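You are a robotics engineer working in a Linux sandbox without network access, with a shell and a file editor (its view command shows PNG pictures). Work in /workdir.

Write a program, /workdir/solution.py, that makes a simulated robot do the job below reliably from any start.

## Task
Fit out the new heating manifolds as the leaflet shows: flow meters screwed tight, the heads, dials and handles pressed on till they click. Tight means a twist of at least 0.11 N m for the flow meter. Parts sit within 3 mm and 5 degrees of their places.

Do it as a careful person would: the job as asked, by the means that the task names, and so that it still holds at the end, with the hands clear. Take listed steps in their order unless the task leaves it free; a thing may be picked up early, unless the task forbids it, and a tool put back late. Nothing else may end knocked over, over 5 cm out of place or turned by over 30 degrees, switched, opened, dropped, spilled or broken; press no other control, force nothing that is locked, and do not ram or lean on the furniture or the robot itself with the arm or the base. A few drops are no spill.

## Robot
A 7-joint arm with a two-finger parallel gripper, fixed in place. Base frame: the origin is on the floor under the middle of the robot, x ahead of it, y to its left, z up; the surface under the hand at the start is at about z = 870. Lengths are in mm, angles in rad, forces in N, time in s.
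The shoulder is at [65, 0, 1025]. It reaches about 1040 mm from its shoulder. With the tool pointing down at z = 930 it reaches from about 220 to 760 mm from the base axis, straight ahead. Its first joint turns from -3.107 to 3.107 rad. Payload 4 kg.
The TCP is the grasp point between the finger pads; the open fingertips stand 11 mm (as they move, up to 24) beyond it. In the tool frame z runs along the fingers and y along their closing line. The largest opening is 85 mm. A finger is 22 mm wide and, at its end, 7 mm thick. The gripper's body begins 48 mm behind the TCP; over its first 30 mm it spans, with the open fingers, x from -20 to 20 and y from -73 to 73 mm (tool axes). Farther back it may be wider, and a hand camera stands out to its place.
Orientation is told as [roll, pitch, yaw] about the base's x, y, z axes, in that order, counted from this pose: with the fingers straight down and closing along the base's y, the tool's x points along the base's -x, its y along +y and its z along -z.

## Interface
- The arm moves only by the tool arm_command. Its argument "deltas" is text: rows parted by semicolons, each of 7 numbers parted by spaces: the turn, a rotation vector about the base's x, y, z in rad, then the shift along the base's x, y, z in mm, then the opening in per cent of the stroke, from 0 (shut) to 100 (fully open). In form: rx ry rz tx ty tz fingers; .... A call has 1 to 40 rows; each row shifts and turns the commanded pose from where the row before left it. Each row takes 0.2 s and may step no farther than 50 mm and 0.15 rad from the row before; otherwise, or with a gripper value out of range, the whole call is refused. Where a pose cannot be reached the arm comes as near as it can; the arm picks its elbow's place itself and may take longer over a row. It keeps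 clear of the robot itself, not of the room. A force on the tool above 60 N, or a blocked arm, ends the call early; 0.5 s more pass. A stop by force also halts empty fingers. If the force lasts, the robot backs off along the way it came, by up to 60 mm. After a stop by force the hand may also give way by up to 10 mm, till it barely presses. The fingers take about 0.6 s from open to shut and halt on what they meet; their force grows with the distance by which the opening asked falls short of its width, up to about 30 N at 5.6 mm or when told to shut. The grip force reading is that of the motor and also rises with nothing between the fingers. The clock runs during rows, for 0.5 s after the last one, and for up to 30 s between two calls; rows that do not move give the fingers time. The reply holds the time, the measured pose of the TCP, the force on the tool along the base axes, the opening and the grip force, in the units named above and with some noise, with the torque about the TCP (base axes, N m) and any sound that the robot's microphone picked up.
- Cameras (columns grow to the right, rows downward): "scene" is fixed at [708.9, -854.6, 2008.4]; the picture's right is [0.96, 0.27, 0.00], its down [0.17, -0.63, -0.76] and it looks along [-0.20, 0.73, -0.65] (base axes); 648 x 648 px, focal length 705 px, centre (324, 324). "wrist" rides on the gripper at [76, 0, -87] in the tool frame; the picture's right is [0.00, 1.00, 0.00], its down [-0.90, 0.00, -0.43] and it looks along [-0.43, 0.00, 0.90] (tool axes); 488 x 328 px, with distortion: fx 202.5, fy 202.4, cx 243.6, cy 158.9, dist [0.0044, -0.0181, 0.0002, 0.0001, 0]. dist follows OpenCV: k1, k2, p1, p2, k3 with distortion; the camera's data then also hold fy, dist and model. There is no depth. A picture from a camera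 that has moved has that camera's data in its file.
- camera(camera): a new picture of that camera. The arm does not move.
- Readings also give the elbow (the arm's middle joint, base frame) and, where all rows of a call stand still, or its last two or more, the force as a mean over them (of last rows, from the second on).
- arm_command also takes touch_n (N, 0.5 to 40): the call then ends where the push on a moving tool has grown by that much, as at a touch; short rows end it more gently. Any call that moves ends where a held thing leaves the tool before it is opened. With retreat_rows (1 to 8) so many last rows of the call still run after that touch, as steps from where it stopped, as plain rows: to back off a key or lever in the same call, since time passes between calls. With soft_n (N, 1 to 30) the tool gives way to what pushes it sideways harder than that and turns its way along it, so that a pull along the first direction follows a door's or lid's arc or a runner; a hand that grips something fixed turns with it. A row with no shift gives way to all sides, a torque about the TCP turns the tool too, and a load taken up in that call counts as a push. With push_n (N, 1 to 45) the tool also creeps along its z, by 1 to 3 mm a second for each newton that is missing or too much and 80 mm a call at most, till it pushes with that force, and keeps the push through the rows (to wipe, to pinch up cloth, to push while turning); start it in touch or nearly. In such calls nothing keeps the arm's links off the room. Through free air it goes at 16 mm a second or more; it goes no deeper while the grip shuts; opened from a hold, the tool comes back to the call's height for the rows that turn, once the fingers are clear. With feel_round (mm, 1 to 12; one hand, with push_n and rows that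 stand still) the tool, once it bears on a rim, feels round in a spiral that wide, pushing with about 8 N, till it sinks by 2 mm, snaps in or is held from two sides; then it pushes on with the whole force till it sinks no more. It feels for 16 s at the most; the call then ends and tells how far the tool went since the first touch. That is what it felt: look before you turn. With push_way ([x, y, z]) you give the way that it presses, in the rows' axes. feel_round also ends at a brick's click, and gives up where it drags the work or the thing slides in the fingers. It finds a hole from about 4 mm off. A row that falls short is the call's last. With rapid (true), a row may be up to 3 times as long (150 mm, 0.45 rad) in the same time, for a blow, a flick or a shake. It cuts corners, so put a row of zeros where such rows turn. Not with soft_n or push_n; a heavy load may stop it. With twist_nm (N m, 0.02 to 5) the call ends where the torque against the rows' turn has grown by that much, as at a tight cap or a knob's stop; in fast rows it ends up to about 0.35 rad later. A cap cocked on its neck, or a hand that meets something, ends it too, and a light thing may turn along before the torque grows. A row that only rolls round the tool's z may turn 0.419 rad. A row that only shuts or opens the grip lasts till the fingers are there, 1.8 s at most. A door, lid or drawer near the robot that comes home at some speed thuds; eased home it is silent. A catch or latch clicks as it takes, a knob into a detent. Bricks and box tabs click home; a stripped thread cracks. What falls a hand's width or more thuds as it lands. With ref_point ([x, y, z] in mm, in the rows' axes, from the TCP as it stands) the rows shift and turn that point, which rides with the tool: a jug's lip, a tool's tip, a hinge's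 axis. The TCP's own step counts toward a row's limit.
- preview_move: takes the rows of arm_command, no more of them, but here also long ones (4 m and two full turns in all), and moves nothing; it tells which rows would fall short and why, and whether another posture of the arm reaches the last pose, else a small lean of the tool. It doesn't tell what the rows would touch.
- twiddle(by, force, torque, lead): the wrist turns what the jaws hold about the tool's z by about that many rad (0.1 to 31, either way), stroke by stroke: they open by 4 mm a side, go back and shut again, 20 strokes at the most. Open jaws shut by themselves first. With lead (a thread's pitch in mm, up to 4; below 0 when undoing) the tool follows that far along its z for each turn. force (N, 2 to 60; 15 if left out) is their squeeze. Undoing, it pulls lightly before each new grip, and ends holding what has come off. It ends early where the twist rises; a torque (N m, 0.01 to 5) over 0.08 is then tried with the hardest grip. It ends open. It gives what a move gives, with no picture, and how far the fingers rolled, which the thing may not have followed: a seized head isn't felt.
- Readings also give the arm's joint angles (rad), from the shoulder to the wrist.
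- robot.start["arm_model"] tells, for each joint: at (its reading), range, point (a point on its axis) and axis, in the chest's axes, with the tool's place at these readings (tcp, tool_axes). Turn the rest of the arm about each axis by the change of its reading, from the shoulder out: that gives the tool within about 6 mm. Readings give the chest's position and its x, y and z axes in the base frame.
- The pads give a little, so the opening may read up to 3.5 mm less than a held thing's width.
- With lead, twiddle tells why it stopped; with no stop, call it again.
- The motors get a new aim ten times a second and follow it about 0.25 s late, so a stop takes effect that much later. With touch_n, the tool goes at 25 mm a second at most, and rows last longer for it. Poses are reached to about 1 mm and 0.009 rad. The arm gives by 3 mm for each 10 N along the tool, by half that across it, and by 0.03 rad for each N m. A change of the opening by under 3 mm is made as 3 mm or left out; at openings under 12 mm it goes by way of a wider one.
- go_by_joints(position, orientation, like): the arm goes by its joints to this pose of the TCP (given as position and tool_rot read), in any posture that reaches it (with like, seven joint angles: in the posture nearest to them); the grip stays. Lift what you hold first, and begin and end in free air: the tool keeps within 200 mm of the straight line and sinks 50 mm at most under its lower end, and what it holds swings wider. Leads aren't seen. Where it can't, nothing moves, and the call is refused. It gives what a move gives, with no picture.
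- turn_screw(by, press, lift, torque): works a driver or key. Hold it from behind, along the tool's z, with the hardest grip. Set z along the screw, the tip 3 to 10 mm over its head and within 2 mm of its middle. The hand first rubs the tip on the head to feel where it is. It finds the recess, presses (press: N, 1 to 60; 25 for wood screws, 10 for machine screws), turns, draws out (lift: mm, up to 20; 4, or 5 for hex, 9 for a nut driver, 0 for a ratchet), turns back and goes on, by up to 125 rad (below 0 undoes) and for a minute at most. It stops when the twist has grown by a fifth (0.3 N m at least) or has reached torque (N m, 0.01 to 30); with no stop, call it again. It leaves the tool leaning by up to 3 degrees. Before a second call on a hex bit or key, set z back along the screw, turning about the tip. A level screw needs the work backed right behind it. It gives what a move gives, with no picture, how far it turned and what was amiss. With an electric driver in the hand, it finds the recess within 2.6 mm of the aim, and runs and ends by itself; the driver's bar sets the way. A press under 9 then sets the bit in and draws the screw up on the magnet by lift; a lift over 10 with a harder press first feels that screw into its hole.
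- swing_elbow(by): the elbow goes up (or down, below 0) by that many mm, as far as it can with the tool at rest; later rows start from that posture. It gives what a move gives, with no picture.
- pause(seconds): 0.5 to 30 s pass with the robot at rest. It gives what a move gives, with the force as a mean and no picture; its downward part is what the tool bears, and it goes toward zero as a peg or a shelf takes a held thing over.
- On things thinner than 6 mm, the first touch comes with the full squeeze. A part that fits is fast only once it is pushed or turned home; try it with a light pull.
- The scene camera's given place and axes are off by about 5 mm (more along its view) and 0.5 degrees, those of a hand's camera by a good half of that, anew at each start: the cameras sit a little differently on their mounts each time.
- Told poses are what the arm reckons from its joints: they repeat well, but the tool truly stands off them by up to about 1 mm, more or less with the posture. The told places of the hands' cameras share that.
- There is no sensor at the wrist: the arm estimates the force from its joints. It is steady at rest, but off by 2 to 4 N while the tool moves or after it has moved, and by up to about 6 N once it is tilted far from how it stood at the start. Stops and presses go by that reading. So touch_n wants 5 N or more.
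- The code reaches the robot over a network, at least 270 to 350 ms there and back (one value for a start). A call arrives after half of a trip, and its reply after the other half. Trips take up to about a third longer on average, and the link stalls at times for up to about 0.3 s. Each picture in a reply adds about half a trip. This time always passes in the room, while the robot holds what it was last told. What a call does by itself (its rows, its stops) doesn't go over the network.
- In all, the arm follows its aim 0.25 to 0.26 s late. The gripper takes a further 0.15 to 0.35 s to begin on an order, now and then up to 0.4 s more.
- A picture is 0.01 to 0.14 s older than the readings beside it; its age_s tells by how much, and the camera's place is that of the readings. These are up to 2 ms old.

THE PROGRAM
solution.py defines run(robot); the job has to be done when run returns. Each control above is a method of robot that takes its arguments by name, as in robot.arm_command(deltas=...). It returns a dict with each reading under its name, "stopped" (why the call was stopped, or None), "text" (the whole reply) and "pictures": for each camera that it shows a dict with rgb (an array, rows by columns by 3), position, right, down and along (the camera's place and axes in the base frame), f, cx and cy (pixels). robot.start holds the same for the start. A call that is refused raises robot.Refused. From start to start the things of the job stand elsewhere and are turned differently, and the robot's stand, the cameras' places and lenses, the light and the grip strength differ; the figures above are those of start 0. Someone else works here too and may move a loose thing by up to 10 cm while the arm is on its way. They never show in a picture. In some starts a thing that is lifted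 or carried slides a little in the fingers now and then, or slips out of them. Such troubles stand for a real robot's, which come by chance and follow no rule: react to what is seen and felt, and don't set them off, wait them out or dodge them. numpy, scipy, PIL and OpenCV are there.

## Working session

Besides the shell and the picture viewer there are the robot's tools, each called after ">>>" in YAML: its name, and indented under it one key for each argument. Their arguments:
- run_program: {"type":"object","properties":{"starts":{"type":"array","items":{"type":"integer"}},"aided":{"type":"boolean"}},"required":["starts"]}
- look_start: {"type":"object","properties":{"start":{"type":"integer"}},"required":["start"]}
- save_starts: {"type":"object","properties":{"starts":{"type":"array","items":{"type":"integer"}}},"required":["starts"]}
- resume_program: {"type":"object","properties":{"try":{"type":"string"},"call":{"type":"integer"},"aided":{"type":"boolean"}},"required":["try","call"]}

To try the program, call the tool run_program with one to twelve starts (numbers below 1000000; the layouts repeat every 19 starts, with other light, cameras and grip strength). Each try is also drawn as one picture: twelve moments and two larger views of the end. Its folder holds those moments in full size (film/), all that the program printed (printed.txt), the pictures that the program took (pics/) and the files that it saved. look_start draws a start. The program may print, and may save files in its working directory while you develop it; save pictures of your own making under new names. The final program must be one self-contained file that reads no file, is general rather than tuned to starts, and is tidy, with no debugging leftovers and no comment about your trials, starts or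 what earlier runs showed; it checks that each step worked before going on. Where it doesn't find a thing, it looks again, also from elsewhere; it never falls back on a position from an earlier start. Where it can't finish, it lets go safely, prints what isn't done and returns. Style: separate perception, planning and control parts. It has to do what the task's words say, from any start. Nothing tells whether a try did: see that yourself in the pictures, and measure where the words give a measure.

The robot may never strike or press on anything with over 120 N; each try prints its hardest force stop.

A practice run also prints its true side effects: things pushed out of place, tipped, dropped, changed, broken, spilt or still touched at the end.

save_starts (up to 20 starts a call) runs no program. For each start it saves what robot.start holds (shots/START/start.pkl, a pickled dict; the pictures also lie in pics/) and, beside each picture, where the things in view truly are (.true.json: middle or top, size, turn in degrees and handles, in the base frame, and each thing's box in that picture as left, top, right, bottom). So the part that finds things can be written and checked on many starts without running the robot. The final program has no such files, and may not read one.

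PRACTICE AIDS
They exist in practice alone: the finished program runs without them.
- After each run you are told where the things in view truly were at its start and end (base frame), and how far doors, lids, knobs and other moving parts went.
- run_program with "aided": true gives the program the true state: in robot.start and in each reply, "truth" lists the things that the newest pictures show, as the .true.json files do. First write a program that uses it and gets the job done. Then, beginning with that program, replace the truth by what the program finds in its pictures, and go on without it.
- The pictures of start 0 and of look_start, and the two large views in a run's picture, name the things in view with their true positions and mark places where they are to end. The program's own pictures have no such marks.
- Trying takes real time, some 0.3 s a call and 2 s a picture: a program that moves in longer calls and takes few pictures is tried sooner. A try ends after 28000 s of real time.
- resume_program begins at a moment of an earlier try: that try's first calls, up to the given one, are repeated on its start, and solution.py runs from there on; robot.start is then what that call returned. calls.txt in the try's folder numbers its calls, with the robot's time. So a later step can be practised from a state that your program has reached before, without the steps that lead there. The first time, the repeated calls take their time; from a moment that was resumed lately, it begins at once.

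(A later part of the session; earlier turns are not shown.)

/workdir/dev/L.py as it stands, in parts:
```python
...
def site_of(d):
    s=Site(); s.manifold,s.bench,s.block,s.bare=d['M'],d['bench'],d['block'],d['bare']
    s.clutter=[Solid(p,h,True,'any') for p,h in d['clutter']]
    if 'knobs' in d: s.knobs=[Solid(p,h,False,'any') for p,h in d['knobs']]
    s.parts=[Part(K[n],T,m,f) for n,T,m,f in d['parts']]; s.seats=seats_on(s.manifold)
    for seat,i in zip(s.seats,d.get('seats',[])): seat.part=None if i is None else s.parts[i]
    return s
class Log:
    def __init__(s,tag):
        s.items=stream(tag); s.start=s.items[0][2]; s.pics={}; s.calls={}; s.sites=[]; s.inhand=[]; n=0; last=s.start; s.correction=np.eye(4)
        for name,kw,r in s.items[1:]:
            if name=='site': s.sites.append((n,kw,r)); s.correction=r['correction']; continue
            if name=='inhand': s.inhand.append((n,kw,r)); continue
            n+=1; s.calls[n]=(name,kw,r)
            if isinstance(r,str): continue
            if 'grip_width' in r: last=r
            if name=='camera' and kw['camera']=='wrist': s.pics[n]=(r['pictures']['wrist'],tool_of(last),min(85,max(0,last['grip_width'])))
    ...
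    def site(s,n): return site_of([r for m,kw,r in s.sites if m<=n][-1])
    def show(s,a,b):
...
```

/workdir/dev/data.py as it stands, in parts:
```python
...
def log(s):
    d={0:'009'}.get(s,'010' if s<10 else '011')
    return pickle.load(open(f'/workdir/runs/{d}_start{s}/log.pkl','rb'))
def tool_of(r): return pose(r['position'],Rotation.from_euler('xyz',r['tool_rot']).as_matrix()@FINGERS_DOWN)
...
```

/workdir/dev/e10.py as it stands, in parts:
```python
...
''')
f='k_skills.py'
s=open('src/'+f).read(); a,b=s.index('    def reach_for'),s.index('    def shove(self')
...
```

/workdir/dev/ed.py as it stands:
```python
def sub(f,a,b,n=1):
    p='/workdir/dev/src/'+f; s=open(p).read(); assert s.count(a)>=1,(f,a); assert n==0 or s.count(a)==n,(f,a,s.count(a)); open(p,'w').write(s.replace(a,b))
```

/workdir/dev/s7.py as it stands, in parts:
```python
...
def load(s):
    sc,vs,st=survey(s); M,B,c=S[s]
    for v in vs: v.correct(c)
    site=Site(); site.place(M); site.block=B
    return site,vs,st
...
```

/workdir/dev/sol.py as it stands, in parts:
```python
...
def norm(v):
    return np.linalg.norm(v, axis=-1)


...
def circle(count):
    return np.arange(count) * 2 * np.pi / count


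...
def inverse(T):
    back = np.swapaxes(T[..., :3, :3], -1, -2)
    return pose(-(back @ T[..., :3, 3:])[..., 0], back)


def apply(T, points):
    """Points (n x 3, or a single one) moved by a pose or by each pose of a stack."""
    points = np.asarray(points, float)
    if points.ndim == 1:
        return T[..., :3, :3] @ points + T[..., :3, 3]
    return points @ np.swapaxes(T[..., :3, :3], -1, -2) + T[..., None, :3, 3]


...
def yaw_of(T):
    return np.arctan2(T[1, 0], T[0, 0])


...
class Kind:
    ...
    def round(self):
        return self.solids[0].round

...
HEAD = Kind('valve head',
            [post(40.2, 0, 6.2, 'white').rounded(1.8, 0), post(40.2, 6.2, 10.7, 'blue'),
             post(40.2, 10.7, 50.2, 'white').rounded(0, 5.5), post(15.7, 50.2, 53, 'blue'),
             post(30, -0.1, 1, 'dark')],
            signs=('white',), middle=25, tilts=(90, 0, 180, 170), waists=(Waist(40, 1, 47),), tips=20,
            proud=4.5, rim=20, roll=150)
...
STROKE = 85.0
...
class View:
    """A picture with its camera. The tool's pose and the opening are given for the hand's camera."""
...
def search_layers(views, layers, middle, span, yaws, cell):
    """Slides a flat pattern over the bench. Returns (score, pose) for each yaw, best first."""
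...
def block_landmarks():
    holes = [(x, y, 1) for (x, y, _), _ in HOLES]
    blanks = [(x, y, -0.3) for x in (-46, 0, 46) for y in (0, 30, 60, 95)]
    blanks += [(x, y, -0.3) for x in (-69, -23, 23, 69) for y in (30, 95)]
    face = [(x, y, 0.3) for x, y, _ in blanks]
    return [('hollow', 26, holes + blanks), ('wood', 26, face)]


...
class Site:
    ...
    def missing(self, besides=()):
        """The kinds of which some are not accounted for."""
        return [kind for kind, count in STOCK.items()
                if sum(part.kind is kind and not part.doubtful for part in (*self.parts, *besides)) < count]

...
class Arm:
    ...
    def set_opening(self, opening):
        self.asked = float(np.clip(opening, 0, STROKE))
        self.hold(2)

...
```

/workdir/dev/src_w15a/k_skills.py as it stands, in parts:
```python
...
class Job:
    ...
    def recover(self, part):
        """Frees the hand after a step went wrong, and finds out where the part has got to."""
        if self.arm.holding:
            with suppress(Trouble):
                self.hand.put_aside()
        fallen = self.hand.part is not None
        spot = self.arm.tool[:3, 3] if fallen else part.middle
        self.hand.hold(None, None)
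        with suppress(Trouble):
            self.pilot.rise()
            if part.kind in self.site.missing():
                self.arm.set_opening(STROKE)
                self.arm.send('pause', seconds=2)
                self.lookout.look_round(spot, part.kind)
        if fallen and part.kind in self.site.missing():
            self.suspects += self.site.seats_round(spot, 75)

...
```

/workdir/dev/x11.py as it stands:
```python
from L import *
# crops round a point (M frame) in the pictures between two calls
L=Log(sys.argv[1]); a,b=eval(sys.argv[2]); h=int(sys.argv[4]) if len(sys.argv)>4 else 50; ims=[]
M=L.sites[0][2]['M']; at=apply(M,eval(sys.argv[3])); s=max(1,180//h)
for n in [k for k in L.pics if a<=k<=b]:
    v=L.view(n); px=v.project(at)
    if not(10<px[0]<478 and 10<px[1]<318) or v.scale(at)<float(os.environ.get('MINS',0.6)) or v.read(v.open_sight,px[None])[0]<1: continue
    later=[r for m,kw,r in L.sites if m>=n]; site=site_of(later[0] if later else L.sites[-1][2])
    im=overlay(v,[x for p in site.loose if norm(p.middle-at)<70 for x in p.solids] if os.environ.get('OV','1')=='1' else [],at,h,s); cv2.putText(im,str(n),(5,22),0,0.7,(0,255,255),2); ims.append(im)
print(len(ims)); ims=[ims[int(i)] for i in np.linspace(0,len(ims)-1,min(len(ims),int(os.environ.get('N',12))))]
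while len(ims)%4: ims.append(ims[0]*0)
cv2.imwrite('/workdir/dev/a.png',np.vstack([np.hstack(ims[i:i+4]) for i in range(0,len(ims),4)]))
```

```bash
cd /workdir/dev; export OMP_NUM_THREADS=1; head -3 ../runs/033_start231/trace.txt | cut -c1-250; python - <<'E'
from L import *
L=Log('33_231'); Mi=inverse(L.sites[0][2]['M']); last=None
for n,kw,r in L.sites:
    if n>400: break
    hs=[(apply(Mi@T,HEAD.pivot).round().astype(int).tolist(),round(float(m),2)) for k,T,m,f in r['parts'] if k=='valve head' and not f]
    if hs!=last: print(n,kw['tag'],hs)
    last=hs
E
N=8 python x11.py 33_231 "375,398" "(145,388,15)" 60
```

```text
48 115s setup 12s [-130.4 -100. ] clutter [[-97, 571]] 686 missing [] 16 
50 128s plan head[117,-322,19] t90 m0.80  c6.6 w40/56 sl60 lean30 -> flat0 [180, -220] 2.1s
59 150s   caught  w39.6
48 setup [([118, -322, 19], 0.83), ([86, -449, 19], 0.81), ([-17, -480, 19], 0.81), ([-5, -608, 19], 0.79)]
50 pick [([86, -449, 19], 0.81), ([-17, -480, 19], 0.81), ([-5, -608, 19], 0.79), ([117, -322, 19], 0.8)]
68 inspect [([86, -449, 19], 0.81), ([-17, -480, 19], 0.81), ([-5, -608, 19], 0.79), ([180, -220, 24], 0.8)]
149 pick [([86, -449, 19], 0.81), ([-17, -480, 19], 0.81), ([-5, -608, 19], 0.79), ([180, -220, 24], 0.8), ([185, 429, 19], 0.75)]
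252 pick [([86, -449, 19], 0.81), ([-17, -480, 19], 0.81), ([-5, -608, 19], 0.79), ([185, 429, 19], 0.75), ([179, -221, 24], 0.94)]
272 seat [([86, -449, 19], 0.81), ([-17, -480, 19], 0.81), ([-5, -608, 19], 0.79), ([185, 429, 19], 0.75)]
275 pick [([-17, -480, 19], 0.81), ([-5, -608, 19], 0.79), ([185, 429, 19], 0.75), ([86, -448, 19], 0.9)]
293 inspect [([-17, -480, 19], 0.81), ([-5, -608, 19], 0.79), ([185, 429, 19], 0.75), ([140, -400, 24], 0.9)]
297 pick [([-17, -480, 19], 0.81), ([-5, -608, 19], 0.79), ([185, 429, 19], 0.75), ([141, -401, 24], 0.83)]
322 seat [([-17, -480, 19], 0.81), ([-5, -608, 19], 0.79), ([185, 429, 19], 0.75)]
326 pick [([-5, -608, 19], 0.79), ([185, 429, 19], 0.75), ([-17, -480, 19], 0.83)]
344 inspect [([-5, -608, 19], 0.79), ([185, 429, 19], 0.75), ([140, -400, 24], 0.83)]
348 pick [([-5, -608, 19], 0.79), ([185, 429, 19], 0.75), ([140, -401, 24], 0.86)]
367 seat [([-5, -608, 19], 0.79), ([185, 429, 19], 0.75)]
371 pick [([185, 429, 19], 0.75), ([-5, -607, 19], 0.89)]
381 inspect [([185, 429, 19], 0.75)]
390 round []
6
```

```bash
cd /workdir/dev; export OMP_NUM_THREADS=1; N=8 python x11.py 33_231 "122,149" "(185,429,19)" 60;  awk '$1>=110 && $1<=160' ../runs/033_start231/trace.txt | cut -c1-200
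```

```text
1
111 253s plan red dial[-69,125,19] t46 m0.91  c7.2 w40/56 sl60 lean16 -> hole0 [63, 227] 0.9s
121 274s   caught  w40.0
122 276s   TROUBLE in advance Slip the part slipped out of the fingers at [-72, 122, 80] ['take', 'grasp']
127 284s   ROUND red dial  red dial[-73,126,19] t46 m0.90
129 287s plan red dial[-73,126,19] t46 m0.89  c7.9 w40/56 sl45 lean14 -> hole0 [63, 167] 0.6s
136 301s   caught  w39.6
141 310s   inhand same 
143 316s   lowered 0.7 
149 325s plan insert[180,250,19] t0 m0.87  c1.1 w22/38 sl0 lean0 -> fit0 [42, -83] 0.4s
160 353s   caught  w22.4
```

View /workdir/dev/a.png

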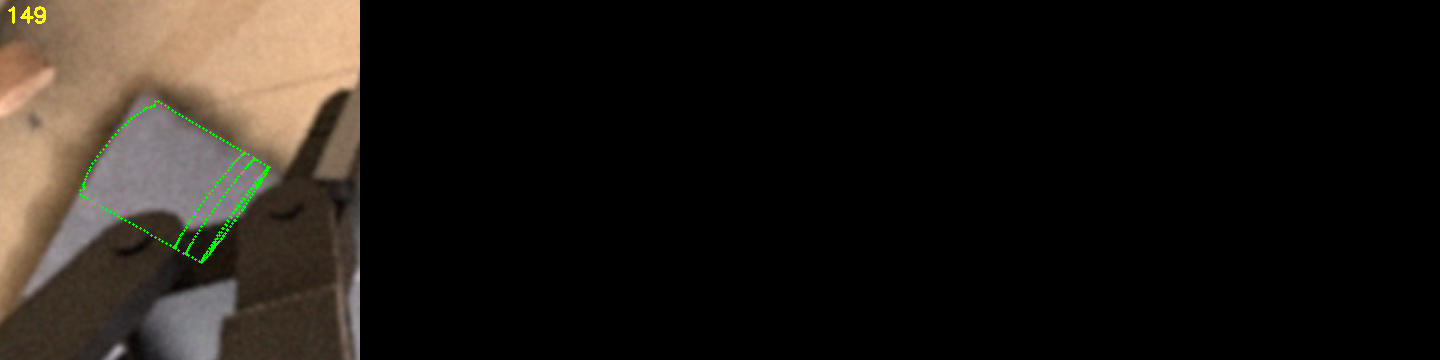

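```bash
cd /workdir/dev; python - <<'E'
from ed import sub
sub('k_skills.py','''            if part.kind in self.site.missing():
                self.arm.set_opening(STROKE)''','''            if fallen or part.kind in self.site.missing():
                self.arm.set_opening(STROKE)''',1)
E
python build.py rec.py
```

```text
(no output)
```

>>> run_program:
  starts: [238,239,240,241,242,243,244,246]

```text
start 238: the program ran to its end; ended at 2552 s after 928 calls; force stops 0; side effects: none; picture: runs/034_start238/film.png
truly, at the start (base frame, mm): valve insert middle [561.0, 203.0, 888.0], turned -97.0 degrees; valve insert middle [545.0, 305.0, 888.0], turned 87.0 degrees; valve insert middle [289.0, 295.0, 888.0], turned -17.0 degrees; valve insert middle [519.0, 208.0, 888.0], turned 100.0 degrees; flow meter middle [503.0, 459.0, 883.0], turned 110.0 degrees; valve head middle [424.0, -200.0, 890.0], turned 117.0 degrees; flow meter middle [423.0, 540.0, 883.0], turned 178.0 degrees; valve head middle [520.0, 16.0, 890.0], turned 88.0 degrees; flow meter middle [457.0, 226.0, 895.0], turned -94.0 degrees; valve head middle [331.0, -287.0, 890.0], turned -56.0 degrees; flow meter middle [310.0, 533.0, 883.0], turned 177.0 degrees; valve head middle [465.0, -396.0, 890.0], turned 49.0 degrees; dial thermometer middle [433.0, 304.0, 883.0], turned 43.0 degrees; wing handle middle [613.0, -213.0, 878.0], turned 52.0 degrees; dial thermometer middle [529.0, 378.0, 886.0], turned 145.0 degrees; wing handle middle [323.0, -172.0, 878.0], turned 33.0 degrees
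truly, at the end (base frame, mm): flow meter middle [342.0, 115.0, 967.0], turned -149.0 degrees; valve head middle [426.0, 90.0, 964.0], turned 0.0 degrees; flow meter middle [342.0, 15.0, 967.0], turned 116.0 degrees; valve head middle [426.0, 40.0, 964.0], turned 29.0 degrees; flow meter middle [342.0, 65.0, 967.0], turned 148.0 degrees; valve head middle [426.0, -10.0, 964.0], turned 134.0 degrees; flow meter middle [342.0, -35.0, 967.0], turned 90.0 degrees; valve head middle [426.0, -60.0, 964.0], turned -20.0 degrees; dial thermometer middle [342.0, 173.0, 946.0], turned 44.0 degrees; wing handle middle [342.0, 238.0, 950.0], turned -90.0 degrees; dial thermometer middle [426.0, 173.0, 946.0], turned 88.0 degrees; wing handle middle [426.0, 238.0, 950.0], turned 90.0 degrees; nickel bars drawer middle [746.0, 331.0, 1063.0], slid to 0.0 (shut 0.0, open 160.0); brass pulls drawer middle [746.0, 331.0, 1145.0], slid to 0.0 (shut 0.0, open 160.0); brackets drawer middle [746.0, 154.0, 1063.0], slid to 0.0 (shut 0.0, open 160.0); dowels drawer middle [746.0, 154.0, 1145.0], slid to 0.0 (shut 0.0, open 160.0)
truly, parts that move: nickel bars drawer slides from 0 (shut) to 160 (open) mm: 0 at the start, 0 to 0 on the way, 0 at the end; brass pulls drawer slides from 0 (shut) to 160 (open) mm: 0 at the start, 0 to 0 on the way, 0 at the end; brackets drawer slides from 0 (shut) to 160 (open) mm: 0 at the start, 0 to 0 on the way, 0 at the end; dowels drawer slides from 0 (shut) to 160 (open) mm: 0 at the start, 0 to 0 on the way, 0 at the end
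All parts are fitted.

start 239: the program ran to its end; ended at 2168 s after 788 calls; force stops 0; side effects: none; picture: runs/034_start239/film.png
truly, at the start (base frame, mm): valve insert middle [564.0, 354.0, 888.0], turned 17.0 degrees; valve insert middle [333.0, 255.0, 888.0], turned 64.0 degrees; valve insert middle [654.0, 193.0, 888.0], turned 21.0 degrees; valve insert middle [375.0, 600.0, 888.0], turned -149.0 degrees; flow meter middle [327.0, 399.0, 883.0], turned -96.0 degrees; valve head middle [472.0, -353.0, 890.0], turned -110.0 degrees; flow meter middle [324.0, 177.0, 886.0], turned -135.0 degrees; valve head middle [573.0, -318.0, 890.0], turned 101.0 degrees; flow meter middle [591.0, 154.0, 883.0], turned 98.0 degrees; valve head middle [424.0, -210.0, 890.0], turned 111.0 degrees; flow meter middle [321.0, 326.0, 883.0], turned -97.0 degrees; valve head middle [573.0, -107.0, 890.0], turned 85.0 degrees; dial thermometer middle [636.0, 373.0, 886.0], turned 143.0 degrees; wing handle middle [398.0, -335.0, 878.0], turned 90.0 degrees; dial thermometer middle [434.0, 167.0, 898.0], turned 56.0 degrees; wing handle middle [430.0, -457.0, 878.0], turned -157.0 degrees
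truly, at the end (base frame, mm): flow meter middle [392.0, -35.0, 967.0], turned -157.0 degrees; valve head middle [476.0, 90.0, 964.0], turned 162.0 degrees; flow meter middle [392.0, 115.0, 967.0], turned -6.0 degrees; valve head middle [476.0, -10.0, 964.0], turned 164.0 degrees; flow meter middle [392.0, 65.0, 967.0], turned -26.0 degrees; valve head middle [476.0, 40.0, 964.0], turned 141.0 degrees; flow meter middle [392.0, 15.0, 967.0], turned -8.0 degrees; valve head middle [476.0, -60.0, 964.0], turned 87.0 degrees; dial thermometer middle [392.0, 173.0, 946.0], turned 172.0 degrees; wing handle middle [392.0, 238.0, 950.0], turned 90.0 degrees; dial thermometer middle [476.0, 173.0, 946.0], turned 29.0 degrees; wing handle middle [476.0, 238.0, 950.0], turned -91.0 degrees; beech dowel middle [781.0, 129.0, 1133.0], turned -94.0 degrees; brackets drawer middle [796.0, 154.0, 1063.0], slid to 0.0 (shut 0.0, open 160.0); dowels drawer middle [796.0, 154.0, 1145.0], slid to 0.0 (shut 0.0, open 160.0); coach screws drawer middle [796.0, 154.0, 981.0], slid to 0.0 (shut 0.0, open 160.0)
truly, parts that move: brackets drawer slides from 0 (shut) to 160 (open) mm: 0 at the start, 0 to 0 on the way, 0 at the end; dowels drawer slides from 0 (shut) to 160 (open) mm: 0 at the start, 0 to 0 on the way, 0 at the end; coach screws drawer slides from 0 (shut) to 160 (open) mm: 0 at the start, 0 to 0 on the way, 0 at the end
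All parts are fitted.

start 240: the program ran to its end; ended at 2507 s after 958 calls; force stops 0; side effects: none; picture: runs/034_start240/film.png
truly, at the start (base frame, mm): valve insert middle [516.0, 306.0, 888.0], turned -70.0 degrees; valve insert middle [713.0, 158.0, 888.0], turned -98.0 degrees; valve insert middle [658.0, 351.0, 888.0], turned -139.0 degrees; valve insert middle [640.0, 211.0, 888.0], turned -97.0 degrees; flow meter middle [413.0, 272.0, 895.0], turned -86.0 degrees; valve head middle [508.0, -335.0, 890.0], turned 167.0 degrees; flow meter middle [477.0, 267.0, 895.0], turned -104.0 degrees; valve head middle [648.0, -304.0, 890.0], turned 104.0 degrees; flow meter middle [662.0, 489.0, 883.0], turned -39.0 degrees; valve head middle [429.0, -411.0, 890.0], turned 78.0 degrees; flow meter middle [483.0, 194.0, 895.0], turned 122.0 degrees; valve head middle [659.0, -41.0, 890.0], turned 100.0 degrees; dial thermometer middle [684.0, 434.0, 886.0], turned 93.0 degrees; wing handle middle [663.0, -141.0, 878.0], turned 69.0 degrees; dial thermometer middle [421.0, 568.0, 886.0], turned 77.0 degrees; wing handle middle [583.0, -123.0, 878.0], turned 116.0 degrees
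truly, at the end (base frame, mm): flow meter middle [442.0, 65.0, 967.0], turned 160.0 degrees; valve head middle [526.0, -60.0, 964.0], turned 2.0 degrees; flow meter middle [442.0, 115.0, 967.0], turned 74.0 degrees; valve head middle [526.0, 40.0, 964.0], turned -70.0 degrees; flow meter middle [442.0, -35.0, 967.0], turned 116.0 degrees; valve head middle [526.0, 90.0, 964.0], turned -64.0 degrees; flow meter middle [442.0, 15.0, 967.0], turned 129.0 degrees; valve head middle [526.0, -10.0, 964.0], turned 176.0 degrees; dial thermometer middle [442.0, 173.0, 946.0], turned -80.0 degrees; wing handle middle [442.0, 238.0, 950.0], turned 90.0 degrees; dial thermometer middle [526.0, 173.0, 946.0], turned -159.0 degrees; wing handle middle [526.0, 238.0, 950.0], turned 90.0 degrees; brackets drawer middle [846.0, 154.0, 1063.0], slid to 0.0 (shut 0.0, open 160.0); dowels drawer middle [846.0, 154.0, 1145.0], slid to 0.0 (shut 0.0, open 160.0); coach screws drawer middle [846.0, 154.0, 981.0], slid to 0.0 (shut 0.0, open 160.0); blocks drawer middle [846.0, 18.0, 1063.0], slid to 0.0 (shut 0.0, open 160.0)
truly, parts that move: brackets drawer slides from 0 (shut) to 160 (open) mm: 0 at the start, 0 to 0 on the way, 0 at the end; dowels drawer slides from 0 (shut) to 160 (open) mm: 0 at the start, 0 to 0 on the way, 0 at the end; coach screws drawer slides from 0 (shut) to 160 (open) mm: 0 at the start, 0 to 0 on the way, 0 at the end; blocks drawer slides from 0 (shut) to 160 (open) mm: 0 at the start, 0 to 0 on the way, 0 at the end
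All parts are fitted.

start 241: the program ran to its end; ended at 2066 s after 738 calls; force stops 0; side effects: none; picture: runs/034_start241/film.png
truly, at the start (base frame, mm): valve insert middle [590.0, 131.0, 888.0], turned -1.0 degrees; valve insert middle [476.0, 319.0, 888.0], turned 18.0 degrees; valve insert middle [276.0, 198.0, 888.0], turned 65.0 degrees; valve insert middle [493.0, 398.0, 888.0], turned 119.0 degrees; flow meter middle [509.0, 68.0, 883.0], turned 139.0 degrees; valve head middle [303.0, -343.0, 890.0], turned -170.0 degrees; flow meter middle [529.0, 280.0, 883.0], turned -84.0 degrees; valve head middle [366.0, -503.0, 890.0], turned 158.0 degrees; flow meter middle [312.0, 382.0, 883.0], turned 136.0 degrees; valve head middle [567.0, -505.0, 890.0], turned -41.0 degrees; flow meter middle [552.0, 112.0, 883.0], turned 11.0 degrees; valve head middle [489.0, -148.0, 890.0], turned 75.0 degrees; dial thermometer middle [418.0, 154.0, 883.0], turned -21.0 degrees; wing handle middle [454.0, -316.0, 878.0], turned 56.0 degrees; dial thermometer middle [333.0, 320.0, 895.0], turned -90.0 degrees; wing handle middle [346.0, -579.0, 878.0], turned -159.0 degrees
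truly, at the end (base frame, mm): flow meter middle [342.0, -85.0, 967.0], turned 140.0 degrees; valve head middle [426.0, -210.0, 964.0], turned 152.0 degrees; flow meter middle [342.0, -35.0, 967.0], turned 123.0 degrees; valve head middle [426.0, -160.0, 964.0], turned -15.0 degrees; flow meter middle [342.0, -135.0, 967.0], turned 41.0 degrees; valve head middle [426.0, -110.0, 964.0], turned -21.0 degrees; flow meter middle [342.0, -185.0, 967.0], turned 167.0 degrees; valve head middle [426.0, -60.0, 964.0], turned 125.0 degrees; dial thermometer middle [342.0, 23.0, 946.0], turned -68.0 degrees; wing handle middle [342.0, 88.0, 950.0], turned 90.0 degrees; dial thermometer middle [426.0, 23.0, 946.0], turned 129.0 degrees; wing handle middle [426.0, 88.0, 950.0], turned 90.0 degrees; brackets drawer middle [746.0, 4.0, 1063.0], slid to 0.0 (shut 0.0, open 160.0); dowels drawer middle [746.0, 4.0, 1145.0], slid to 0.0 (shut 0.0, open 160.0); nickel bars drawer middle [746.0, 181.0, 1063.0], slid to 0.0 (shut 0.0, open 160.0); brass pulls drawer middle [746.0, 181.0, 1145.0], slid to 0.0 (shut 0.0, open 160.0)
truly, parts that move: brackets drawer slides from 0 (shut) to 160 (open) mm: 0 at the start, 0 to 0 on the way, 0 at the end; dowels drawer slides from 0 (shut) to 160 (open) mm: 0 at the start, 0 to 0 on the way, 0 at the end; nickel bars drawer slides from 0 (shut) to 160 (open) mm: 0 at the start, 0 to 0 on the way, 0 at the end; brass pulls drawer slides from 0 (shut) to 160 (open) mm: 0 at the start, 0 to 0 on the way, 0 at the end
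All parts are fitted.

start 242: the program ran to its end; ended at 2092 s after 769 calls; force stops 0; side effects: none; picture: runs/034_start242/film.png
truly, at the start (base frame, mm): valve insert middle [445.0, 561.0, 888.0], turned -31.0 degrees; valve insert middle [328.0, 171.0, 888.0], turned -149.0 degrees; valve insert middle [667.0, 201.0, 888.0], turned -17.0 degrees; valve insert middle [591.0, 142.0, 888.0], turned 174.0 degrees; flow meter middle [508.0, 297.0, 883.0], turned 165.0 degrees; valve head middle [343.0, -180.0, 890.0], turned 149.0 degrees; flow meter middle [538.0, 108.0, 883.0], turned 10.0 degrees; valve head middle [364.0, -342.0, 890.0], turned 75.0 degrees; flow meter middle [426.0, 28.0, 895.0], turned 87.0 degrees; valve head middle [440.0, -173.0, 890.0], turned -30.0 degrees; flow meter middle [539.0, 409.0, 883.0], turned 63.0 degrees; valve head middle [444.0, -272.0, 890.0], turned -89.0 degrees; dial thermometer middle [336.0, 277.0, 886.0], turned -112.0 degrees; wing handle middle [525.0, -253.0, 878.0], turned -10.0 degrees; dial thermometer middle [367.0, 590.0, 886.0], turned 109.0 degrees; wing handle middle [459.0, -414.0, 878.0], turned -97.0 degrees
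truly, at the end (base frame, mm): flow meter middle [392.0, 65.0, 967.0], turned -145.0 degrees; valve head middle [476.0, 40.0, 964.0], turned -135.0 degrees; flow meter middle [392.0, 115.0, 967.0], turned 57.0 degrees; valve head middle [476.0, -60.0, 964.0], turned 26.0 degrees; flow meter middle [392.0, 15.0, 967.0], turned -9.0 degrees; valve head middle [476.0, 90.0, 964.0], turned -149.0 degrees; flow meter middle [392.0, -35.0, 967.0], turned -68.0 degrees; valve head middle [476.0, -10.0, 964.0], turned -157.0 degrees; dial thermometer middle [392.0, 173.0, 946.0], turned -13.0 degrees; wing handle middle [392.0, 238.0, 950.0], turned -90.0 degrees; dial thermometer middle [476.0, 173.0, 946.0], turned 28.0 degrees; wing handle middle [476.0, 238.0, 950.0], turned 90.0 degrees; brackets drawer middle [796.0, 154.0, 1063.0], slid to 0.0 (shut 0.0, open 160.0); dowels drawer middle [796.0, 154.0, 1145.0], slid to 0.0 (shut 0.0, open 160.0); coach screws drawer middle [796.0, 154.0, 981.0], slid to 0.0 (shut 0.0, open 160.0); nickel bars drawer middle [796.0, 331.0, 1063.0], slid to 0.0 (shut 0.0, open 160.0)
truly, parts that move: brackets drawer slides from 0 (shut) to 160 (open) mm: 0 at the start, 0 to 0 on the way, 0 at the end; dowels drawer slides from 0 (shut) to 160 (open) mm: 0 at the start, 0 to 0 on the way, 0 at the end; coach screws drawer slides from 0 (shut) to 160 (open) mm: 0 at the start, 0 to 0 on the way, 0 at the end; nickel bars drawer slides from 0 (shut) to 160 (open) mm: 0 at the start, 0 to 0 on the way, 0 at the end
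All parts are fitted.

start 243: the program ran to its end; ended at 2021 s after 738 calls; force stops 0; side effects: none; picture: runs/034_start243/film.png
truly, at the start (base frame, mm): valve insert middle [383.0, 403.0, 888.0], turned 81.0 degrees; valve insert middle [692.0, 145.0, 888.0], turned 55.0 degrees; valve insert middle [396.0, 451.0, 888.0], turned -138.0 degrees; valve insert middle [390.0, 188.0, 888.0], turned 119.0 degrees; flow meter middle [590.0, 321.0, 883.0], turned -79.0 degrees; valve head middle [485.0, -398.0, 890.0], turned -15.0 degrees; flow meter middle [464.0, 434.0, 883.0], turned -111.0 degrees; valve head middle [678.0, -85.0, 890.0], turned 13.0 degrees; flow meter middle [544.0, 421.0, 883.0], turned -156.0 degrees; valve head middle [455.0, -523.0, 890.0], turned 123.0 degrees; flow meter middle [588.0, 192.0, 883.0], turned 125.0 degrees; valve head middle [596.0, -121.0, 890.0], turned 6.0 degrees; dial thermometer middle [380.0, 302.0, 883.0], turned -98.0 degrees; wing handle middle [663.0, -201.0, 878.0], turned -18.0 degrees; dial thermometer middle [607.0, 249.0, 886.0], turned 5.0 degrees; wing handle middle [583.0, -476.0, 878.0], turned -70.0 degrees
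truly, at the end (base frame, mm): flow meter middle [442.0, -35.0, 967.0], turned 86.0 degrees; valve head middle [526.0, -110.0, 964.0], turned -36.0 degrees; flow meter middle [442.0, -135.0, 967.0], turned -75.0 degrees; valve head middle [526.0, -60.0, 964.0], turned -153.0 degrees; flow meter middle [442.0, -85.0, 967.0], turned -144.0 degrees; valve head middle [526.0, -160.0, 964.0], turned -167.0 degrees; flow meter middle [442.0, 15.0, 967.0], turned -139.0 degrees; valve head middle [526.0, -10.0, 964.0], turned 180.0 degrees; dial thermometer middle [442.0, 73.0, 946.0], turned -57.0 degrees; wing handle middle [442.0, 138.0, 950.0], turned 90.0 degrees; dial thermometer middle [526.0, 73.0, 946.0], turned 97.0 degrees; wing handle middle [526.0, 138.0, 950.0], turned 90.0 degrees; brackets drawer middle [846.0, 54.0, 1063.0], slid to 0.0 (shut 0.0, open 160.0); dowels drawer middle [846.0, 54.0, 1145.0], slid to 0.0 (shut 0.0, open 160.0); coach screws drawer middle [846.0, 54.0, 981.0], slid to 0.0 (shut 0.0, open 160.0); nickel bars drawer middle [846.0, 231.0, 1063.0], slid to 0.0 (shut 0.0, open 160.0)
truly, parts that move: brackets drawer slides from 0 (shut) to 160 (open) mm: 0 at the start, 0 to 0 on the way, 0 at the end; dowels drawer slides from 0 (shut) to 160 (open) mm: 0 at the start, 0 to 0 on the way, 0 at the end; coach screws drawer slides from 0 (shut) to 160 (open) mm: 0 at the start, 0 to 0 on the way, 0 at the end; nickel bars drawer slides from 0 (shut) to 160 (open) mm: 0 at the start, 0 to 0 on the way, 0 at the end
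All parts are fitted.

start 244: the program ran to its end; ended at 2401 s after 911 calls; force stops 0; side effects: none; picture: runs/034_start244/film.png
truly, at the start (base frame, mm): valve insert middle [659.0, 289.0, 888.0], turned -12.0 degrees; valve insert middle [452.0, 248.0, 888.0], turned -116.0 degrees; valve insert middle [334.0, 87.0, 888.0], turned 34.0 degrees; valve insert middle [558.0, 304.0, 888.0], turned 9.0 degrees; flow meter middle [328.0, 343.0, 883.0], turned -82.0 degrees; valve head middle [370.0, -294.0, 890.0], turned 141.0 degrees; flow meter middle [567.0, 121.0, 883.0], turned 178.0 degrees; valve head middle [608.0, -416.0, 890.0], turned -155.0 degrees; flow meter middle [529.0, 32.0, 887.0], turned 25.0 degrees; valve head middle [571.0, -87.0, 890.0], turned -152.0 degrees; flow meter middle [430.0, 141.0, 895.0], turned 97.0 degrees; valve head middle [531.0, -312.0, 890.0], turned 15.0 degrees; dial thermometer middle [340.0, 465.0, 883.0], turned 41.0 degrees; wing handle middle [475.0, -221.0, 878.0], turned -130.0 degrees; dial thermometer middle [322.0, 181.0, 890.0], turned -90.0 degrees; wing handle middle [477.0, -407.0, 878.0], turned 172.0 degrees
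truly, at the end (base frame, mm): flow meter middle [392.0, -85.0, 967.0], turned -9.0 degrees; valve head middle [476.0, 40.0, 964.0], turned -45.0 degrees; flow meter middle [392.0, 15.0, 967.0], turned 23.0 degrees; valve head middle [476.0, -60.0, 964.0], turned -100.0 degrees; flow meter middle [392.0, 65.0, 967.0], turned -13.0 degrees; valve head middle [476.0, -110.0, 964.0], turned 38.0 degrees; flow meter middle [392.0, -35.0, 967.0], turned -8.0 degrees; valve head middle [476.0, -10.0, 964.0], turned 144.0 degrees; dial thermometer middle [392.0, 123.0, 946.0], turned 52.0 degrees; wing handle middle [392.0, 188.0, 950.0], turned -90.0 degrees; dial thermometer middle [476.0, 123.0, 946.0], turned 60.0 degrees; wing handle middle [476.0, 188.0, 950.0], turned 90.0 degrees; nickel bars drawer middle [796.0, 281.0, 1063.0], slid to 0.0 (shut 0.0, open 160.0); brass pulls drawer middle [796.0, 281.0, 1145.0], slid to 0.0 (shut 0.0, open 160.0); brackets drawer middle [796.0, 104.0, 1063.0], slid to 0.0 (shut 0.0, open 160.0); dowels drawer middle [796.0, 104.0, 1145.0], slid to 0.0 (shut 0.0, open 160.0)
truly, parts that move: nickel bars drawer slides from 0 (shut) to 160 (open) mm: 0 at the start, 0 to 0 on the way, 0 at the end; brass pulls drawer slides from 0 (shut) to 160 (open) mm: 0 at the start, 0 to 0 on the way, 0 at the end; brackets drawer slides from 0 (shut) to 160 (open) mm: 0 at the start, 0 to 0 on the way, 0 at the end; dowels drawer slides from 0 (shut) to 160 (open) mm: 0 at the start, 0 to 0 on the way, 0 at the end
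All parts are fitted.

start 246: the program ran to its end; ended at 2199 s after 821 calls; force stops 0; side effects: none; picture: runs/034_start246/film.png
truly, at the start (base frame, mm): valve insert middle [284.0, 83.0, 888.0], turned -154.0 degrees; valve insert middle [428.0, 148.0, 888.0], turned -149.0 degrees; valve insert middle [585.0, -12.0, 888.0], turned -170.0 degrees; valve insert middle [284.0, 141.0, 888.0], turned 101.0 degrees; flow meter middle [520.0, -9.0, 883.0], turned 30.0 degrees; valve head middle [258.0, -53.0, 890.0], turned 174.0 degrees; flow meter middle [504.0, 299.0, 883.0], turned 42.0 degrees; valve head middle [343.0, -510.0, 890.0], turned 168.0 degrees; flow meter middle [483.0, -83.0, 883.0], turned -22.0 degrees; valve head middle [555.0, -245.0, 890.0], turned -92.0 degrees; flow meter middle [500.0, 48.0, 883.0], turned 96.0 degrees; valve head middle [386.0, -610.0, 890.0], turned 7.0 degrees; dial thermometer middle [332.0, 460.0, 886.0], turned 72.0 degrees; wing handle middle [611.0, -381.0, 878.0], turned -113.0 degrees; dial thermometer middle [437.0, 416.0, 887.0], turned 80.0 degrees; wing handle middle [422.0, -359.0, 878.0], turned 121.0 degrees
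truly, at the end (base frame, mm): flow meter middle [342.0, -135.0, 967.0], turned 49.0 degrees; valve head middle [426.0, -60.0, 964.0], turned 99.0 degrees; flow meter middle [342.0, -185.0, 967.0], turned -37.0 degrees; valve head middle [426.0, -160.0, 964.0], turned 144.0 degrees; flow meter middle [342.0, -85.0, 967.0], turned 122.0 degrees; valve head middle [426.0, -110.0, 964.0], turned -145.0 degrees; flow meter middle [342.0, -35.0, 967.0], turned 55.0 degrees; valve head middle [426.0, -210.0, 964.0], turned 128.0 degrees; dial thermometer middle [342.0, 23.0, 946.0], turned 33.0 degrees; wing handle middle [342.0, 88.0, 950.0], turned 90.0 degrees; dial thermometer middle [426.0, 23.0, 946.0], turned 97.0 degrees; wing handle middle [426.0, 88.0, 950.0], turned 90.0 degrees; brackets drawer middle [746.0, 4.0, 1063.0], slid to 0.0 (shut 0.0, open 160.0); dowels drawer middle [746.0, 4.0, 1145.0], slid to 0.0 (shut 0.0, open 160.0); nickel bars drawer middle [746.0, 181.0, 1063.0], slid to 0.0 (shut 0.0, open 160.0); coach screws drawer middle [746.0, 4.0, 981.0], slid to 0.0 (shut 0.0, open 160.0)
truly, parts that move: brackets drawer slides from 0 (shut) to 160 (open) mm: 0 at the start, 0 to 0 on the way, 0 at the end; dowels drawer slides from 0 (shut) to 160 (open) mm: 0 at the start, 0 to 0 on the way, 0 at the end; nickel bars drawer slides from 0 (shut) to 160 (open) mm: 0 at the start, 0 to 0 on the way, 0 at the end; coach screws drawer slides from 0 (shut) to 160 (open) mm: 0 at the start, 0 to 0 on the way, 0 at the end
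All parts are fitted.
```

```bash
cd /workdir; for s in 238 239 240 241 242 243 244 246; do echo "== $s"; grep "TROUBLE\|MOVED\|LOST\|SEARCH\|NONE\|SHOVE\|SHORT\|NOLOW\|TRAWL\|NOGRASP\|CRASH\|END\|THUMB\|False" runs/034_start$s/trace.txt | cut -c1-150; done
```

```text
== 238
255 645s   TROUBLE in advance Slip the part slipped out of the fingers at [144, -395, 86] ['carry', 'ferry']
316 783s   TROUBLE in advance Trouble the valve head is not where it was at [175, -363, 76] ['take']
540 1408s   TROUBLE in advance Slip the part slipped out of the fingers at [182, 12, 76] ['carry', 'ferry']
928 2552s END cpu 117 []
== 239
240 555s   TROUBLE in advance Trouble the valve head is not where it was at [135, -317, 61] ['take']
548 1554s   TROUBLE in advance Trouble the flow meter is not where it was at [173, 110, 72] ['take']
788 2168s END cpu 79 []
== 240
172 407s   TROUBLE in advance Trouble the valve insert is not where it was at [159, 170, 86] ['take']
217 520s   seat 2 False 
864 2300s   THUMB
958 2507s END cpu 108 []
== 241
461 1178s   screw_in False 7.6  
738 2066s END cpu 64 []
== 242
681 1900s   TROUBLE in advance Trouble the blue handle is not where it was at [80, -560, 73] ['take']
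769 2091s END cpu 72 []
== 243
337 772s   NOLOW
738 2021s END cpu 64 []
== 244
191 438s   TROUBLE in advance Trouble the valve insert is not where it was at [123, 182, 85] ['take']
911 2401s END cpu 78 []
== 246
821 2199s END cpu 73 []
```

```bash
cd /workdir; awk '$1>=195 && $1<=262' runs/034_start240/trace.txt | cut -c1-170; echo; awk '$1>=850 && $1<=880' runs/034_start240/trace.txt | cut -c1-170; echo; awk '$1>=440 && $1<=490' runs/034_start241/trace.txt | cut -c1-170; cd dev; export OMP_NUM_THREADS=1; python - <<'E'
from L import *
L=Log('34_241'); L.show(456,468)
L=Log('34_240'); L.show(858,874)
E
```

```text
196 461s plan insert[229,-14,19] t0 m0.96  c4.8 w22/38 sl30 lean30 -> fit0 [42, -183] 0.3s
206 488s   caught  w21.9
213 514s   lowered 13.7 
214 516s   FELT : it sank and bears again, or is h 
217 520s   seat 2 False 
223 531s plan insert[43,-184,80] t0 m0.71  c2.6 w22/38 sl0 lean0 -> fit0 [42, -183] 0.7s
230 546s   caught  w22.5
236 563s   lowered 0.2 
239 567s   seat 2 True 
244 574s plan insert[196,86,19] t0 m0.92  c2.7 w22/38 sl15 lean15 -> fit0 [42, -233] 1.0s
252 589s   caught  w22.5
258 605s   lowered -1.5 
261 609s   seat 3 True 

853 2275s   caught  w15.9
858 2287s   inhand same 
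860 2292s   lowered 6.9 
862 2296s   press_on True 6.7  
864 2300s   THUMB
868 2307s   lowered 0.1 
872 2314s   thumbed snap
873 2314s   seat 14 True 
877 2322s plan red handle[181,-314,7] t90 m0.93  c12.4 w54/70 sl105 lean15 -> flat90 [92, -434] 0.7s

445 1138s plan meter[-74,166,36] t0 m0.95  c0.2 w27/43 sl0 lean0 -> fit0 [-42, -108] 0.4s
452 1152s   caught  w26.5
458 1168s   inhand same 
460 1172s   lowered 7.8 
461 1178s   FELT : it sank and bears again, or is h 
461 1178s   screw_in False 7.6  
464 1182s   inhand same 
466 1187s   lowered 7.4 
473 1301s   screw_in True 1.2  3.613
475 1302s   seat 9 True 
479 1310s plan meter[-64,353,14] t98 m0.93  c9.3 w17/33 sl60 lean38 -> hole0 [-29, 167] 0.6s
488 1332s   caught  w16.8
456 arm_co {} [ -41.3 -108.3  182.4] z [ 0.01 -0.   -1.  ] F [2.1, 0.3, -0.5] w 26.5 {"joints allow a turn about the tool's z of": [1.222, -4.887]}
457 arm_co {} [ -41.8 -108.5  144.4] z [-0. -0. -1.] F [1.9, -0.8, -0.6] w 26.5 {"joints allow a turn about the tool's z of": [1.222, -4.712]}
458 camera 
459 arm_co {} [ -41.7 -108.4  144.8] z [-0.  0. -1.] F [2.4, -0.6, -0.6] w 26.5 {"joints allow a turn about the tool's z of": [1.222, -4.712]}
460 arm_co {'touch_n': 7.0} [ -42.5 -107.6  117.2] z [ 0.  0. -1.] F [-0.8, -0.7, -0.3] w 26.5 {'stopped': "stopped in row 13: the force on the tool changed by as much as was asked; the commanded pose now lies on the row's line, as far along as 
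461 arm_co {'push_n': 10, 'feel_round': 4} [ -42.8 -107.4  117. ] z [ 0.01 -0.   -1.  ] F [-0.1, -0.6, 0.3] w 26.5 {'stopped': 'stopped in row 5: it sank and bears again, or is held from two sides; the commanded pose is now the measured one', "joints allow a turn a
462 arm_co {} [ -42.8 -107.4  117. ] z [ 0.01 -0.   -1.  ] F [0.3, -0.9, -0.1] w 26.5 {"joints allow a turn about the tool's z of": [1.222, -4.712]}
463 arm_co {'touch_n': 20} [ -43.  -107.5  144.6] z [ 0.01 -0.   -1.  ] F [-0.3, 1.0, -1.6] w 26.5 {"joints allow a turn about the tool's z of": [1.222, -4.887]}
464 camera 
465 arm_co {} [ -41.7 -107.6  144.1] z [-0. -0. -1.] F [-1.1, 0.5, -1.4] w 26.5 {"joints allow a turn about the tool's z of": [1.222, -4.712]}
466 arm_co {'touch_n': 7.0} [ -42.5 -107.5  116.8] z [-0. -0. -1.] F [-0.1, 0.0, 0.4] w 26.5 {'stopped': "stopped in row 14: the force on the tool changed by as much as was asked; the commanded pose now lies on the row's line, as far along as 
467 twiddl {'by': 5, 'force': 20, 'torque': 0.25, 'lead': 1.5} [ -42.7 -107.1  115.6] z [ 0.  0. -1.] F [0.5, -0.2, -1.1] w 39.4 {'fingers rolled': 4.992, 'strokes': 3}
468 arm_co {'touch_n': 10} [ -41.5 -107.8  110.9] z [ 0.  0. -1.] F [0.2, -0.6, -0.6] w 39.4 {"joints allow a turn about the tool's z of": [2.618, -3.491]}
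858 camera 
859 arm_co {} [ 41.4  64.6 128.5] z [ 0.  0. -1.] F [1.5, -1.0, -1.7] w 15.9 {"joints allow a turn about the tool's z of": [1.745, -5.76]}
860 arm_co {'touch_n': 7.0} [ 41.8  64.4 102. ] z [-0.  0. -1.] F [3.5, -1.4, -1.3] w 15.9 {'stopped': "stopped in row 14: the force on the tool changed by as much as was asked; the commanded pose now lies on the row's line, as far along as 
861 arm_co {'push_n': 26} [ 41.7  64.4 102.1] z [ 0.01  0.01 -1.  ] F [-2.9, -4.4, 26.8] w 15.9 {"joints allow a turn about the tool's z of": [1.745, -5.76]}
862 arm_co {} [ 41.5  64.1 101.8] z [ 0.  0. -1.] F [0.5, -4.6, 12.6] w 15.9 {"joints allow a turn about the tool's z of": [1.745, -5.76]}
863 arm_co {} [ 41.4  64.3 101.5] z [ 0.  0. -1.] F [4.1, -1.7, -0.9] w 25.2 {"joints allow a turn about the tool's z of": [1.745, -5.76]}
864 arm_co {} [ 42.2  64.5 139.7] z [ 0.  0. -1.] F [1.5, -2.9, -0.9] w 25.2 {"joints allow a turn about the tool's z of": [1.745, -5.76]}
865 arm_co {} [ 42.2  64.8 147.3] z [-0. -0. -1.] F [-0.8, -1.4, -0.6] w 25.2 {"joints allow a turn about the tool's z of": [1.222, -5.76]}
866 arm_co {} [ 42.3  64.9 147.3] z [-0. -0. -1.] F [-0.6, -1.6, -0.2] w 0.0 {"joints allow a turn about the tool's z of": [1.222, -5.76]}
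867 arm_co {} [ 41.3  65.4 147.3] z [ 0.  0. -1.] F [-0.1, -0.6, 0.4] w 0.0 {"joints allow a turn about the tool's z of": [1.222, -5.76]}
868 arm_co {'touch_n': 7.0} [ 42.8  65.8 118.3] z [ 0.  0. -1.] F [-0.1, -2.9, 5.7] w 0.0 {"joints allow a turn about the tool's z of": [1.745, -5.76]}
869 arm_co {'push_n': 40} [ 42.9  65.8 116.8] z [ 0.01  0.   -1.  ] F [-8.7, -7.3, 39.8] w 0.0 {"joints allow a turn about the tool's z of": [1.745, -5.76], 'heard': 'snap'}
870 arm_co {} [ 43.3  65.9 116.9] z [ 0.01  0.01 -1.  ] F [-2.8, -2.0, 19.5] w 0.0 {"joints allow a turn about the tool's z of": [1.745, -5.76]}
871 arm_co {} [ 43.3  64.8 134.4] z [ 0.  0. -1.] F [0.7, -2.3, -0.6] w 0.0 {"joints allow a turn about the tool's z of": [1.745, -5.76]}
872 arm_co {} [ 42.5  65.3 134.6] z [ 0.  0. -1.] F [1.5, -2.4, -0.4] w 50.7 {"joints allow a turn about the tool's z of": [1.745, -5.76]}
873 camera 
874 arm_co {} [ 42.5  65.  174.3] z [ 0.  0. -1.] F [0.9, -2.3, -1.9] w 50.7 {"joints allow a turn about the tool's z of": [1.222, -5.585]}
```

```bash
cd /workdir/dev; cat t6.py; cat mk_setups.py; ls setups | wc -l; ls ../runs | wc -l; du -sh ../runs; df -h /workdir | tail -1; head -5 t6_after3.txt
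```

```text
from L import *
import s7
from multiprocessing import Pool
def one(f):
    s,r,pics,c=pickle.load(open(f,'rb')); site=site_of(r); site.parts=[]
    vs=[View(*p,c) for p in pics]; review(vs,site)
    M0=s7.S[s][0]; A=M0@inverse(site.manifold)
    for p in site.parts: p.pose=A@p.pose
    return f[7:-4]+' '+s7.compare(s,site.parts)
if __name__=='__main__':
    with Pool(2) as P:
        for x in P.imap(one,sorted(glob.glob('setups/*.pkl'))): print(x,flush=True)
from L import *
import gc
os.makedirs('setups',exist_ok=True)
for d in sorted(glob.glob('/workdir/runs/01[4-9]_*')+glob.glob('/workdir/runs/0[2-9]*_*')):
    t=d.split('/')[-1].replace('_start','_')
    if not os.path.exists(d+'/log.pkl') or os.path.exists(f'setups/{t}.pkl'): continue
    L=Log(t)
    if not L.sites or L.sites[0][1]['tag'] not in('setup','search','inspect'): continue
    nn,kw,r=L.sites[0]
    pickle.dump((int(t.split('_')[1])%19,r,[L.pics[n] for n in L.pics if n<=nn],L.correction),open(f'setups/{t}.pkl','wb'))
    del L; gc.collect()
44
165
19G	../runs
/dev/vda        252G   21G   61G  26% /
014_1 med 1.8 minmerit 0.74 
014_12 med 1.4 minmerit 0.80 
014_14 med 1.1 minmerit 0.73 
014_2 med 0.8 minmerit 0.65 
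014_4 med 1.5 minmerit 0.68 
```

```bash
cd /workdir/dev; export OMP_NUM_THREADS=1; cat > mk_setups2.py <<'E'
from L import *
os.makedirs('setups2',exist_ok=True)
for d in sorted(glob.glob('/workdir/runs/0[2-9]*_*')):
    t=d.split('/')[-1].replace('_start','_')
    if not os.path.exists(d+'/log.pkl') or os.path.exists(f'setups2/{t}.pkl'): continue
    f=open(d+'/log.pkl','rb'); pics=[]; last=None; site=None
    try:
        while True:
            name,kw,r=pickle.load(f)
            if name=='site': site=r; break
            if isinstance(r,str): continue
            if 'grip_width' in r: last=r
            if name=='camera' and kw['camera']=='wrist': pics.append((r['pictures']['wrist'],tool_of(last),min(85,max(0,last['grip_width']))))
    except Exception: pass
    if site and kw['tag'] in('setup','search') and len(pics)>=14:
        pickle.dump((int(t.split('_')[1])%19,site,pics,site['correction']),open(f'setups2/{t}.pkl','wb')); print(t,len(pics),end='; ')
E
python mk_setups2.py | cut -c1-1800; ls setups2 | wc -l
```

```text
020_19 16; 020_27 16; 020_28 16; 020_32 16; 020_34 16; 020_35 16; 020_36 16; 020_37 16; 021_38 16; 021_40 16; 021_42 16; 021_43 16; 021_50 16; 021_52 16; 021_54 16; 021_56 16; 022_57 16; 022_62 16; 022_69 15; 022_71 16; 022_74 16; 022_88 16; 024_126 16; 024_68 16; 024_72 18; 024_75 16; 024_76 16; 024_81 16; 024_90 16; 024_93 16; 025_126 16; 025_134 16; 025_136 16; 025_139 16; 025_140 16; 025_141 16; 025_142 16; 025_81 16; 026_1 16; 026_10 16; 026_2 16; 026_3 16; 026_6 16; 026_7 16; 026_8 16; 026_9 16; 027_200 16; 027_201 16; 027_202 16; 027_203 16; 027_204 16; 027_205 16; 027_206 16; 027_207 16; 028_208 16; 028_209 16; 028_210 16; 028_211 16; 028_212 16; 028_213 16; 028_214 16; 028_221 16; 029_11 16; 029_12 16; 029_13 16; 029_14 16; 029_15 16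; 029_16 16; 029_4 16; 029_5 16; 030_222 16; 030_223 16; 030_224 16; 030_225 16; 030_226 16; 030_227 16; 030_228 16; 030_229 16; 031_1 16; 031_11 16; 031_12 16; 031_14 16; 031_18 16; 031_4 16; 031_5 16; 031_8 16; 032_0 16; 032_11 16; 032_14 16; 032_18 16; 032_2 16; 032_3 16; 032_6 16; 032_9 16; 033_230 16; 033_231 16; 033_232 16; 033_233 16; 033_234 16; 033_235 16; 033_236 16; 033_237 16; 034_238 16; 034_239 16; 034_240 16; 034_241 16; 034_242 16; 034_243 16; 034_244 16; 034_246 16; 
110
```

```bash
cd /workdir/dev; export OMP_NUM_THREADS=1; cat > bk1.py <<'E'
from L import *
from multiprocessing import Pool
def one(f):
    s,r,pics,c=pickle.load(open(f,'rb')); site=site_of(r)
    vs=[View(*p) for p in pics]   # no correction yet
    use=vs[:4]+vs[-10:] if len(vs)==16 else vs[:4]+vs[6:16]
    t=time.time()
    res=search_layers(use,block_landmarks(),site.manifold[:2,3],700,circle(72),4)
    t=time.time()-t
    best=res[0]; e=inverse(site.block)@best[1]
    other=max(sc for sc,T in res if norm((T-best[1])[:3,3])>20 or T[:3,0]@best[1][:3,0]<0.9)
    far=max([sc for sc,T in res if norm((T-best[1])[:3,3])>250]+[0])
    return '%s score %.1f other %.1f far %.1f err %s %.0f deg %.1fs'%(f[8:-4],best[0],other,far,e[:2,3].round(),np.degrees(yaw_of(e)),t)
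if __name__=='__main__':
    with Pool(2) as P:
        for x in P.imap(one,sorted(glob.glob('setups2/*.pkl'))): print(x,flush=True)
E
python bk1.py > bk1.txt; sort -k3 -n bk1.txt | head -8; sort -k5 -n bk1.txt | tail -5; awk '{print $3-$5, $0}' bk1.txt | sort -n | head -5; tail -3 bk1.txt
```

```text
025_142 score 6.7 other 6.5 far 5.9 err [-1. 65.] 180 deg 0.6s
026_6 score 8.0 other 7.8 far 6.0 err [1. 3.] -0 deg 0.7s
032_6 score 8.0 other 7.8 far 6.0 err [0. 3.] 0 deg 0.6s
025_139 score 8.1 other 7.9 far 6.0 err [-2. -6.] 0 deg 0.6s
024_68 score 8.2 other 7.8 far 5.9 err [-6.  1.] 0 deg 0.6s
033_234 score 8.2 other 7.9 far 6.4 err [ 0. -3.] 0 deg 0.6s
020_37 score 8.3 other 7.3 far 0.0 err [2. 8.] -0 deg 0.6s
021_43 score 8.3 other 7.6 far 5.8 err [ 2. -3.] 0 deg 0.6s
032_2 score 9.1 other 8.8 far 0.0 err [-2.  1.] 0 deg 0.6s
026_8 score 9.3 other 8.9 far 6.3 err [-2. -3.] 0 deg 0.6s
029_4 score 9.2 other 8.9 far 0.0 err [-2.  1.] -0 deg 0.7s
031_4 score 9.2 other 8.9 far 0.0 err [-2.  1.] -0 deg 0.7s
034_239 score 9.2 other 8.9 far 0.0 err [2. 1.] 0 deg 0.6s
0.1 026_9 score 8.7 other 8.6 far 6.1 err [2. 1.] 0 deg 0.6s
0.1 032_9 score 8.7 other 8.6 far 6.1 err [2. 1.] 0 deg 0.6s
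0.2 020_28 score 8.5 other 8.3 far 5.9 err [-2.  1.] -0 deg 0.6s
0.2 025_139 score 8.1 other 7.9 far 6.0 err [-2. -6.] 0 deg 0.6s
0.2 025_142 score 6.7 other 6.5 far 5.9 err [-1. 65.] 180 deg 0.6s
034_243 score 8.7 other 8.1 far 6.4 err [-2.  5.] 0 deg 0.6s
034_244 score 8.8 other 8.1 far 6.2 err [2. 1.] -0 deg 0.6s
034_246 score 9.2 other 8.4 far 0.0 err [-2.  1.] 0 deg 0.6s
```

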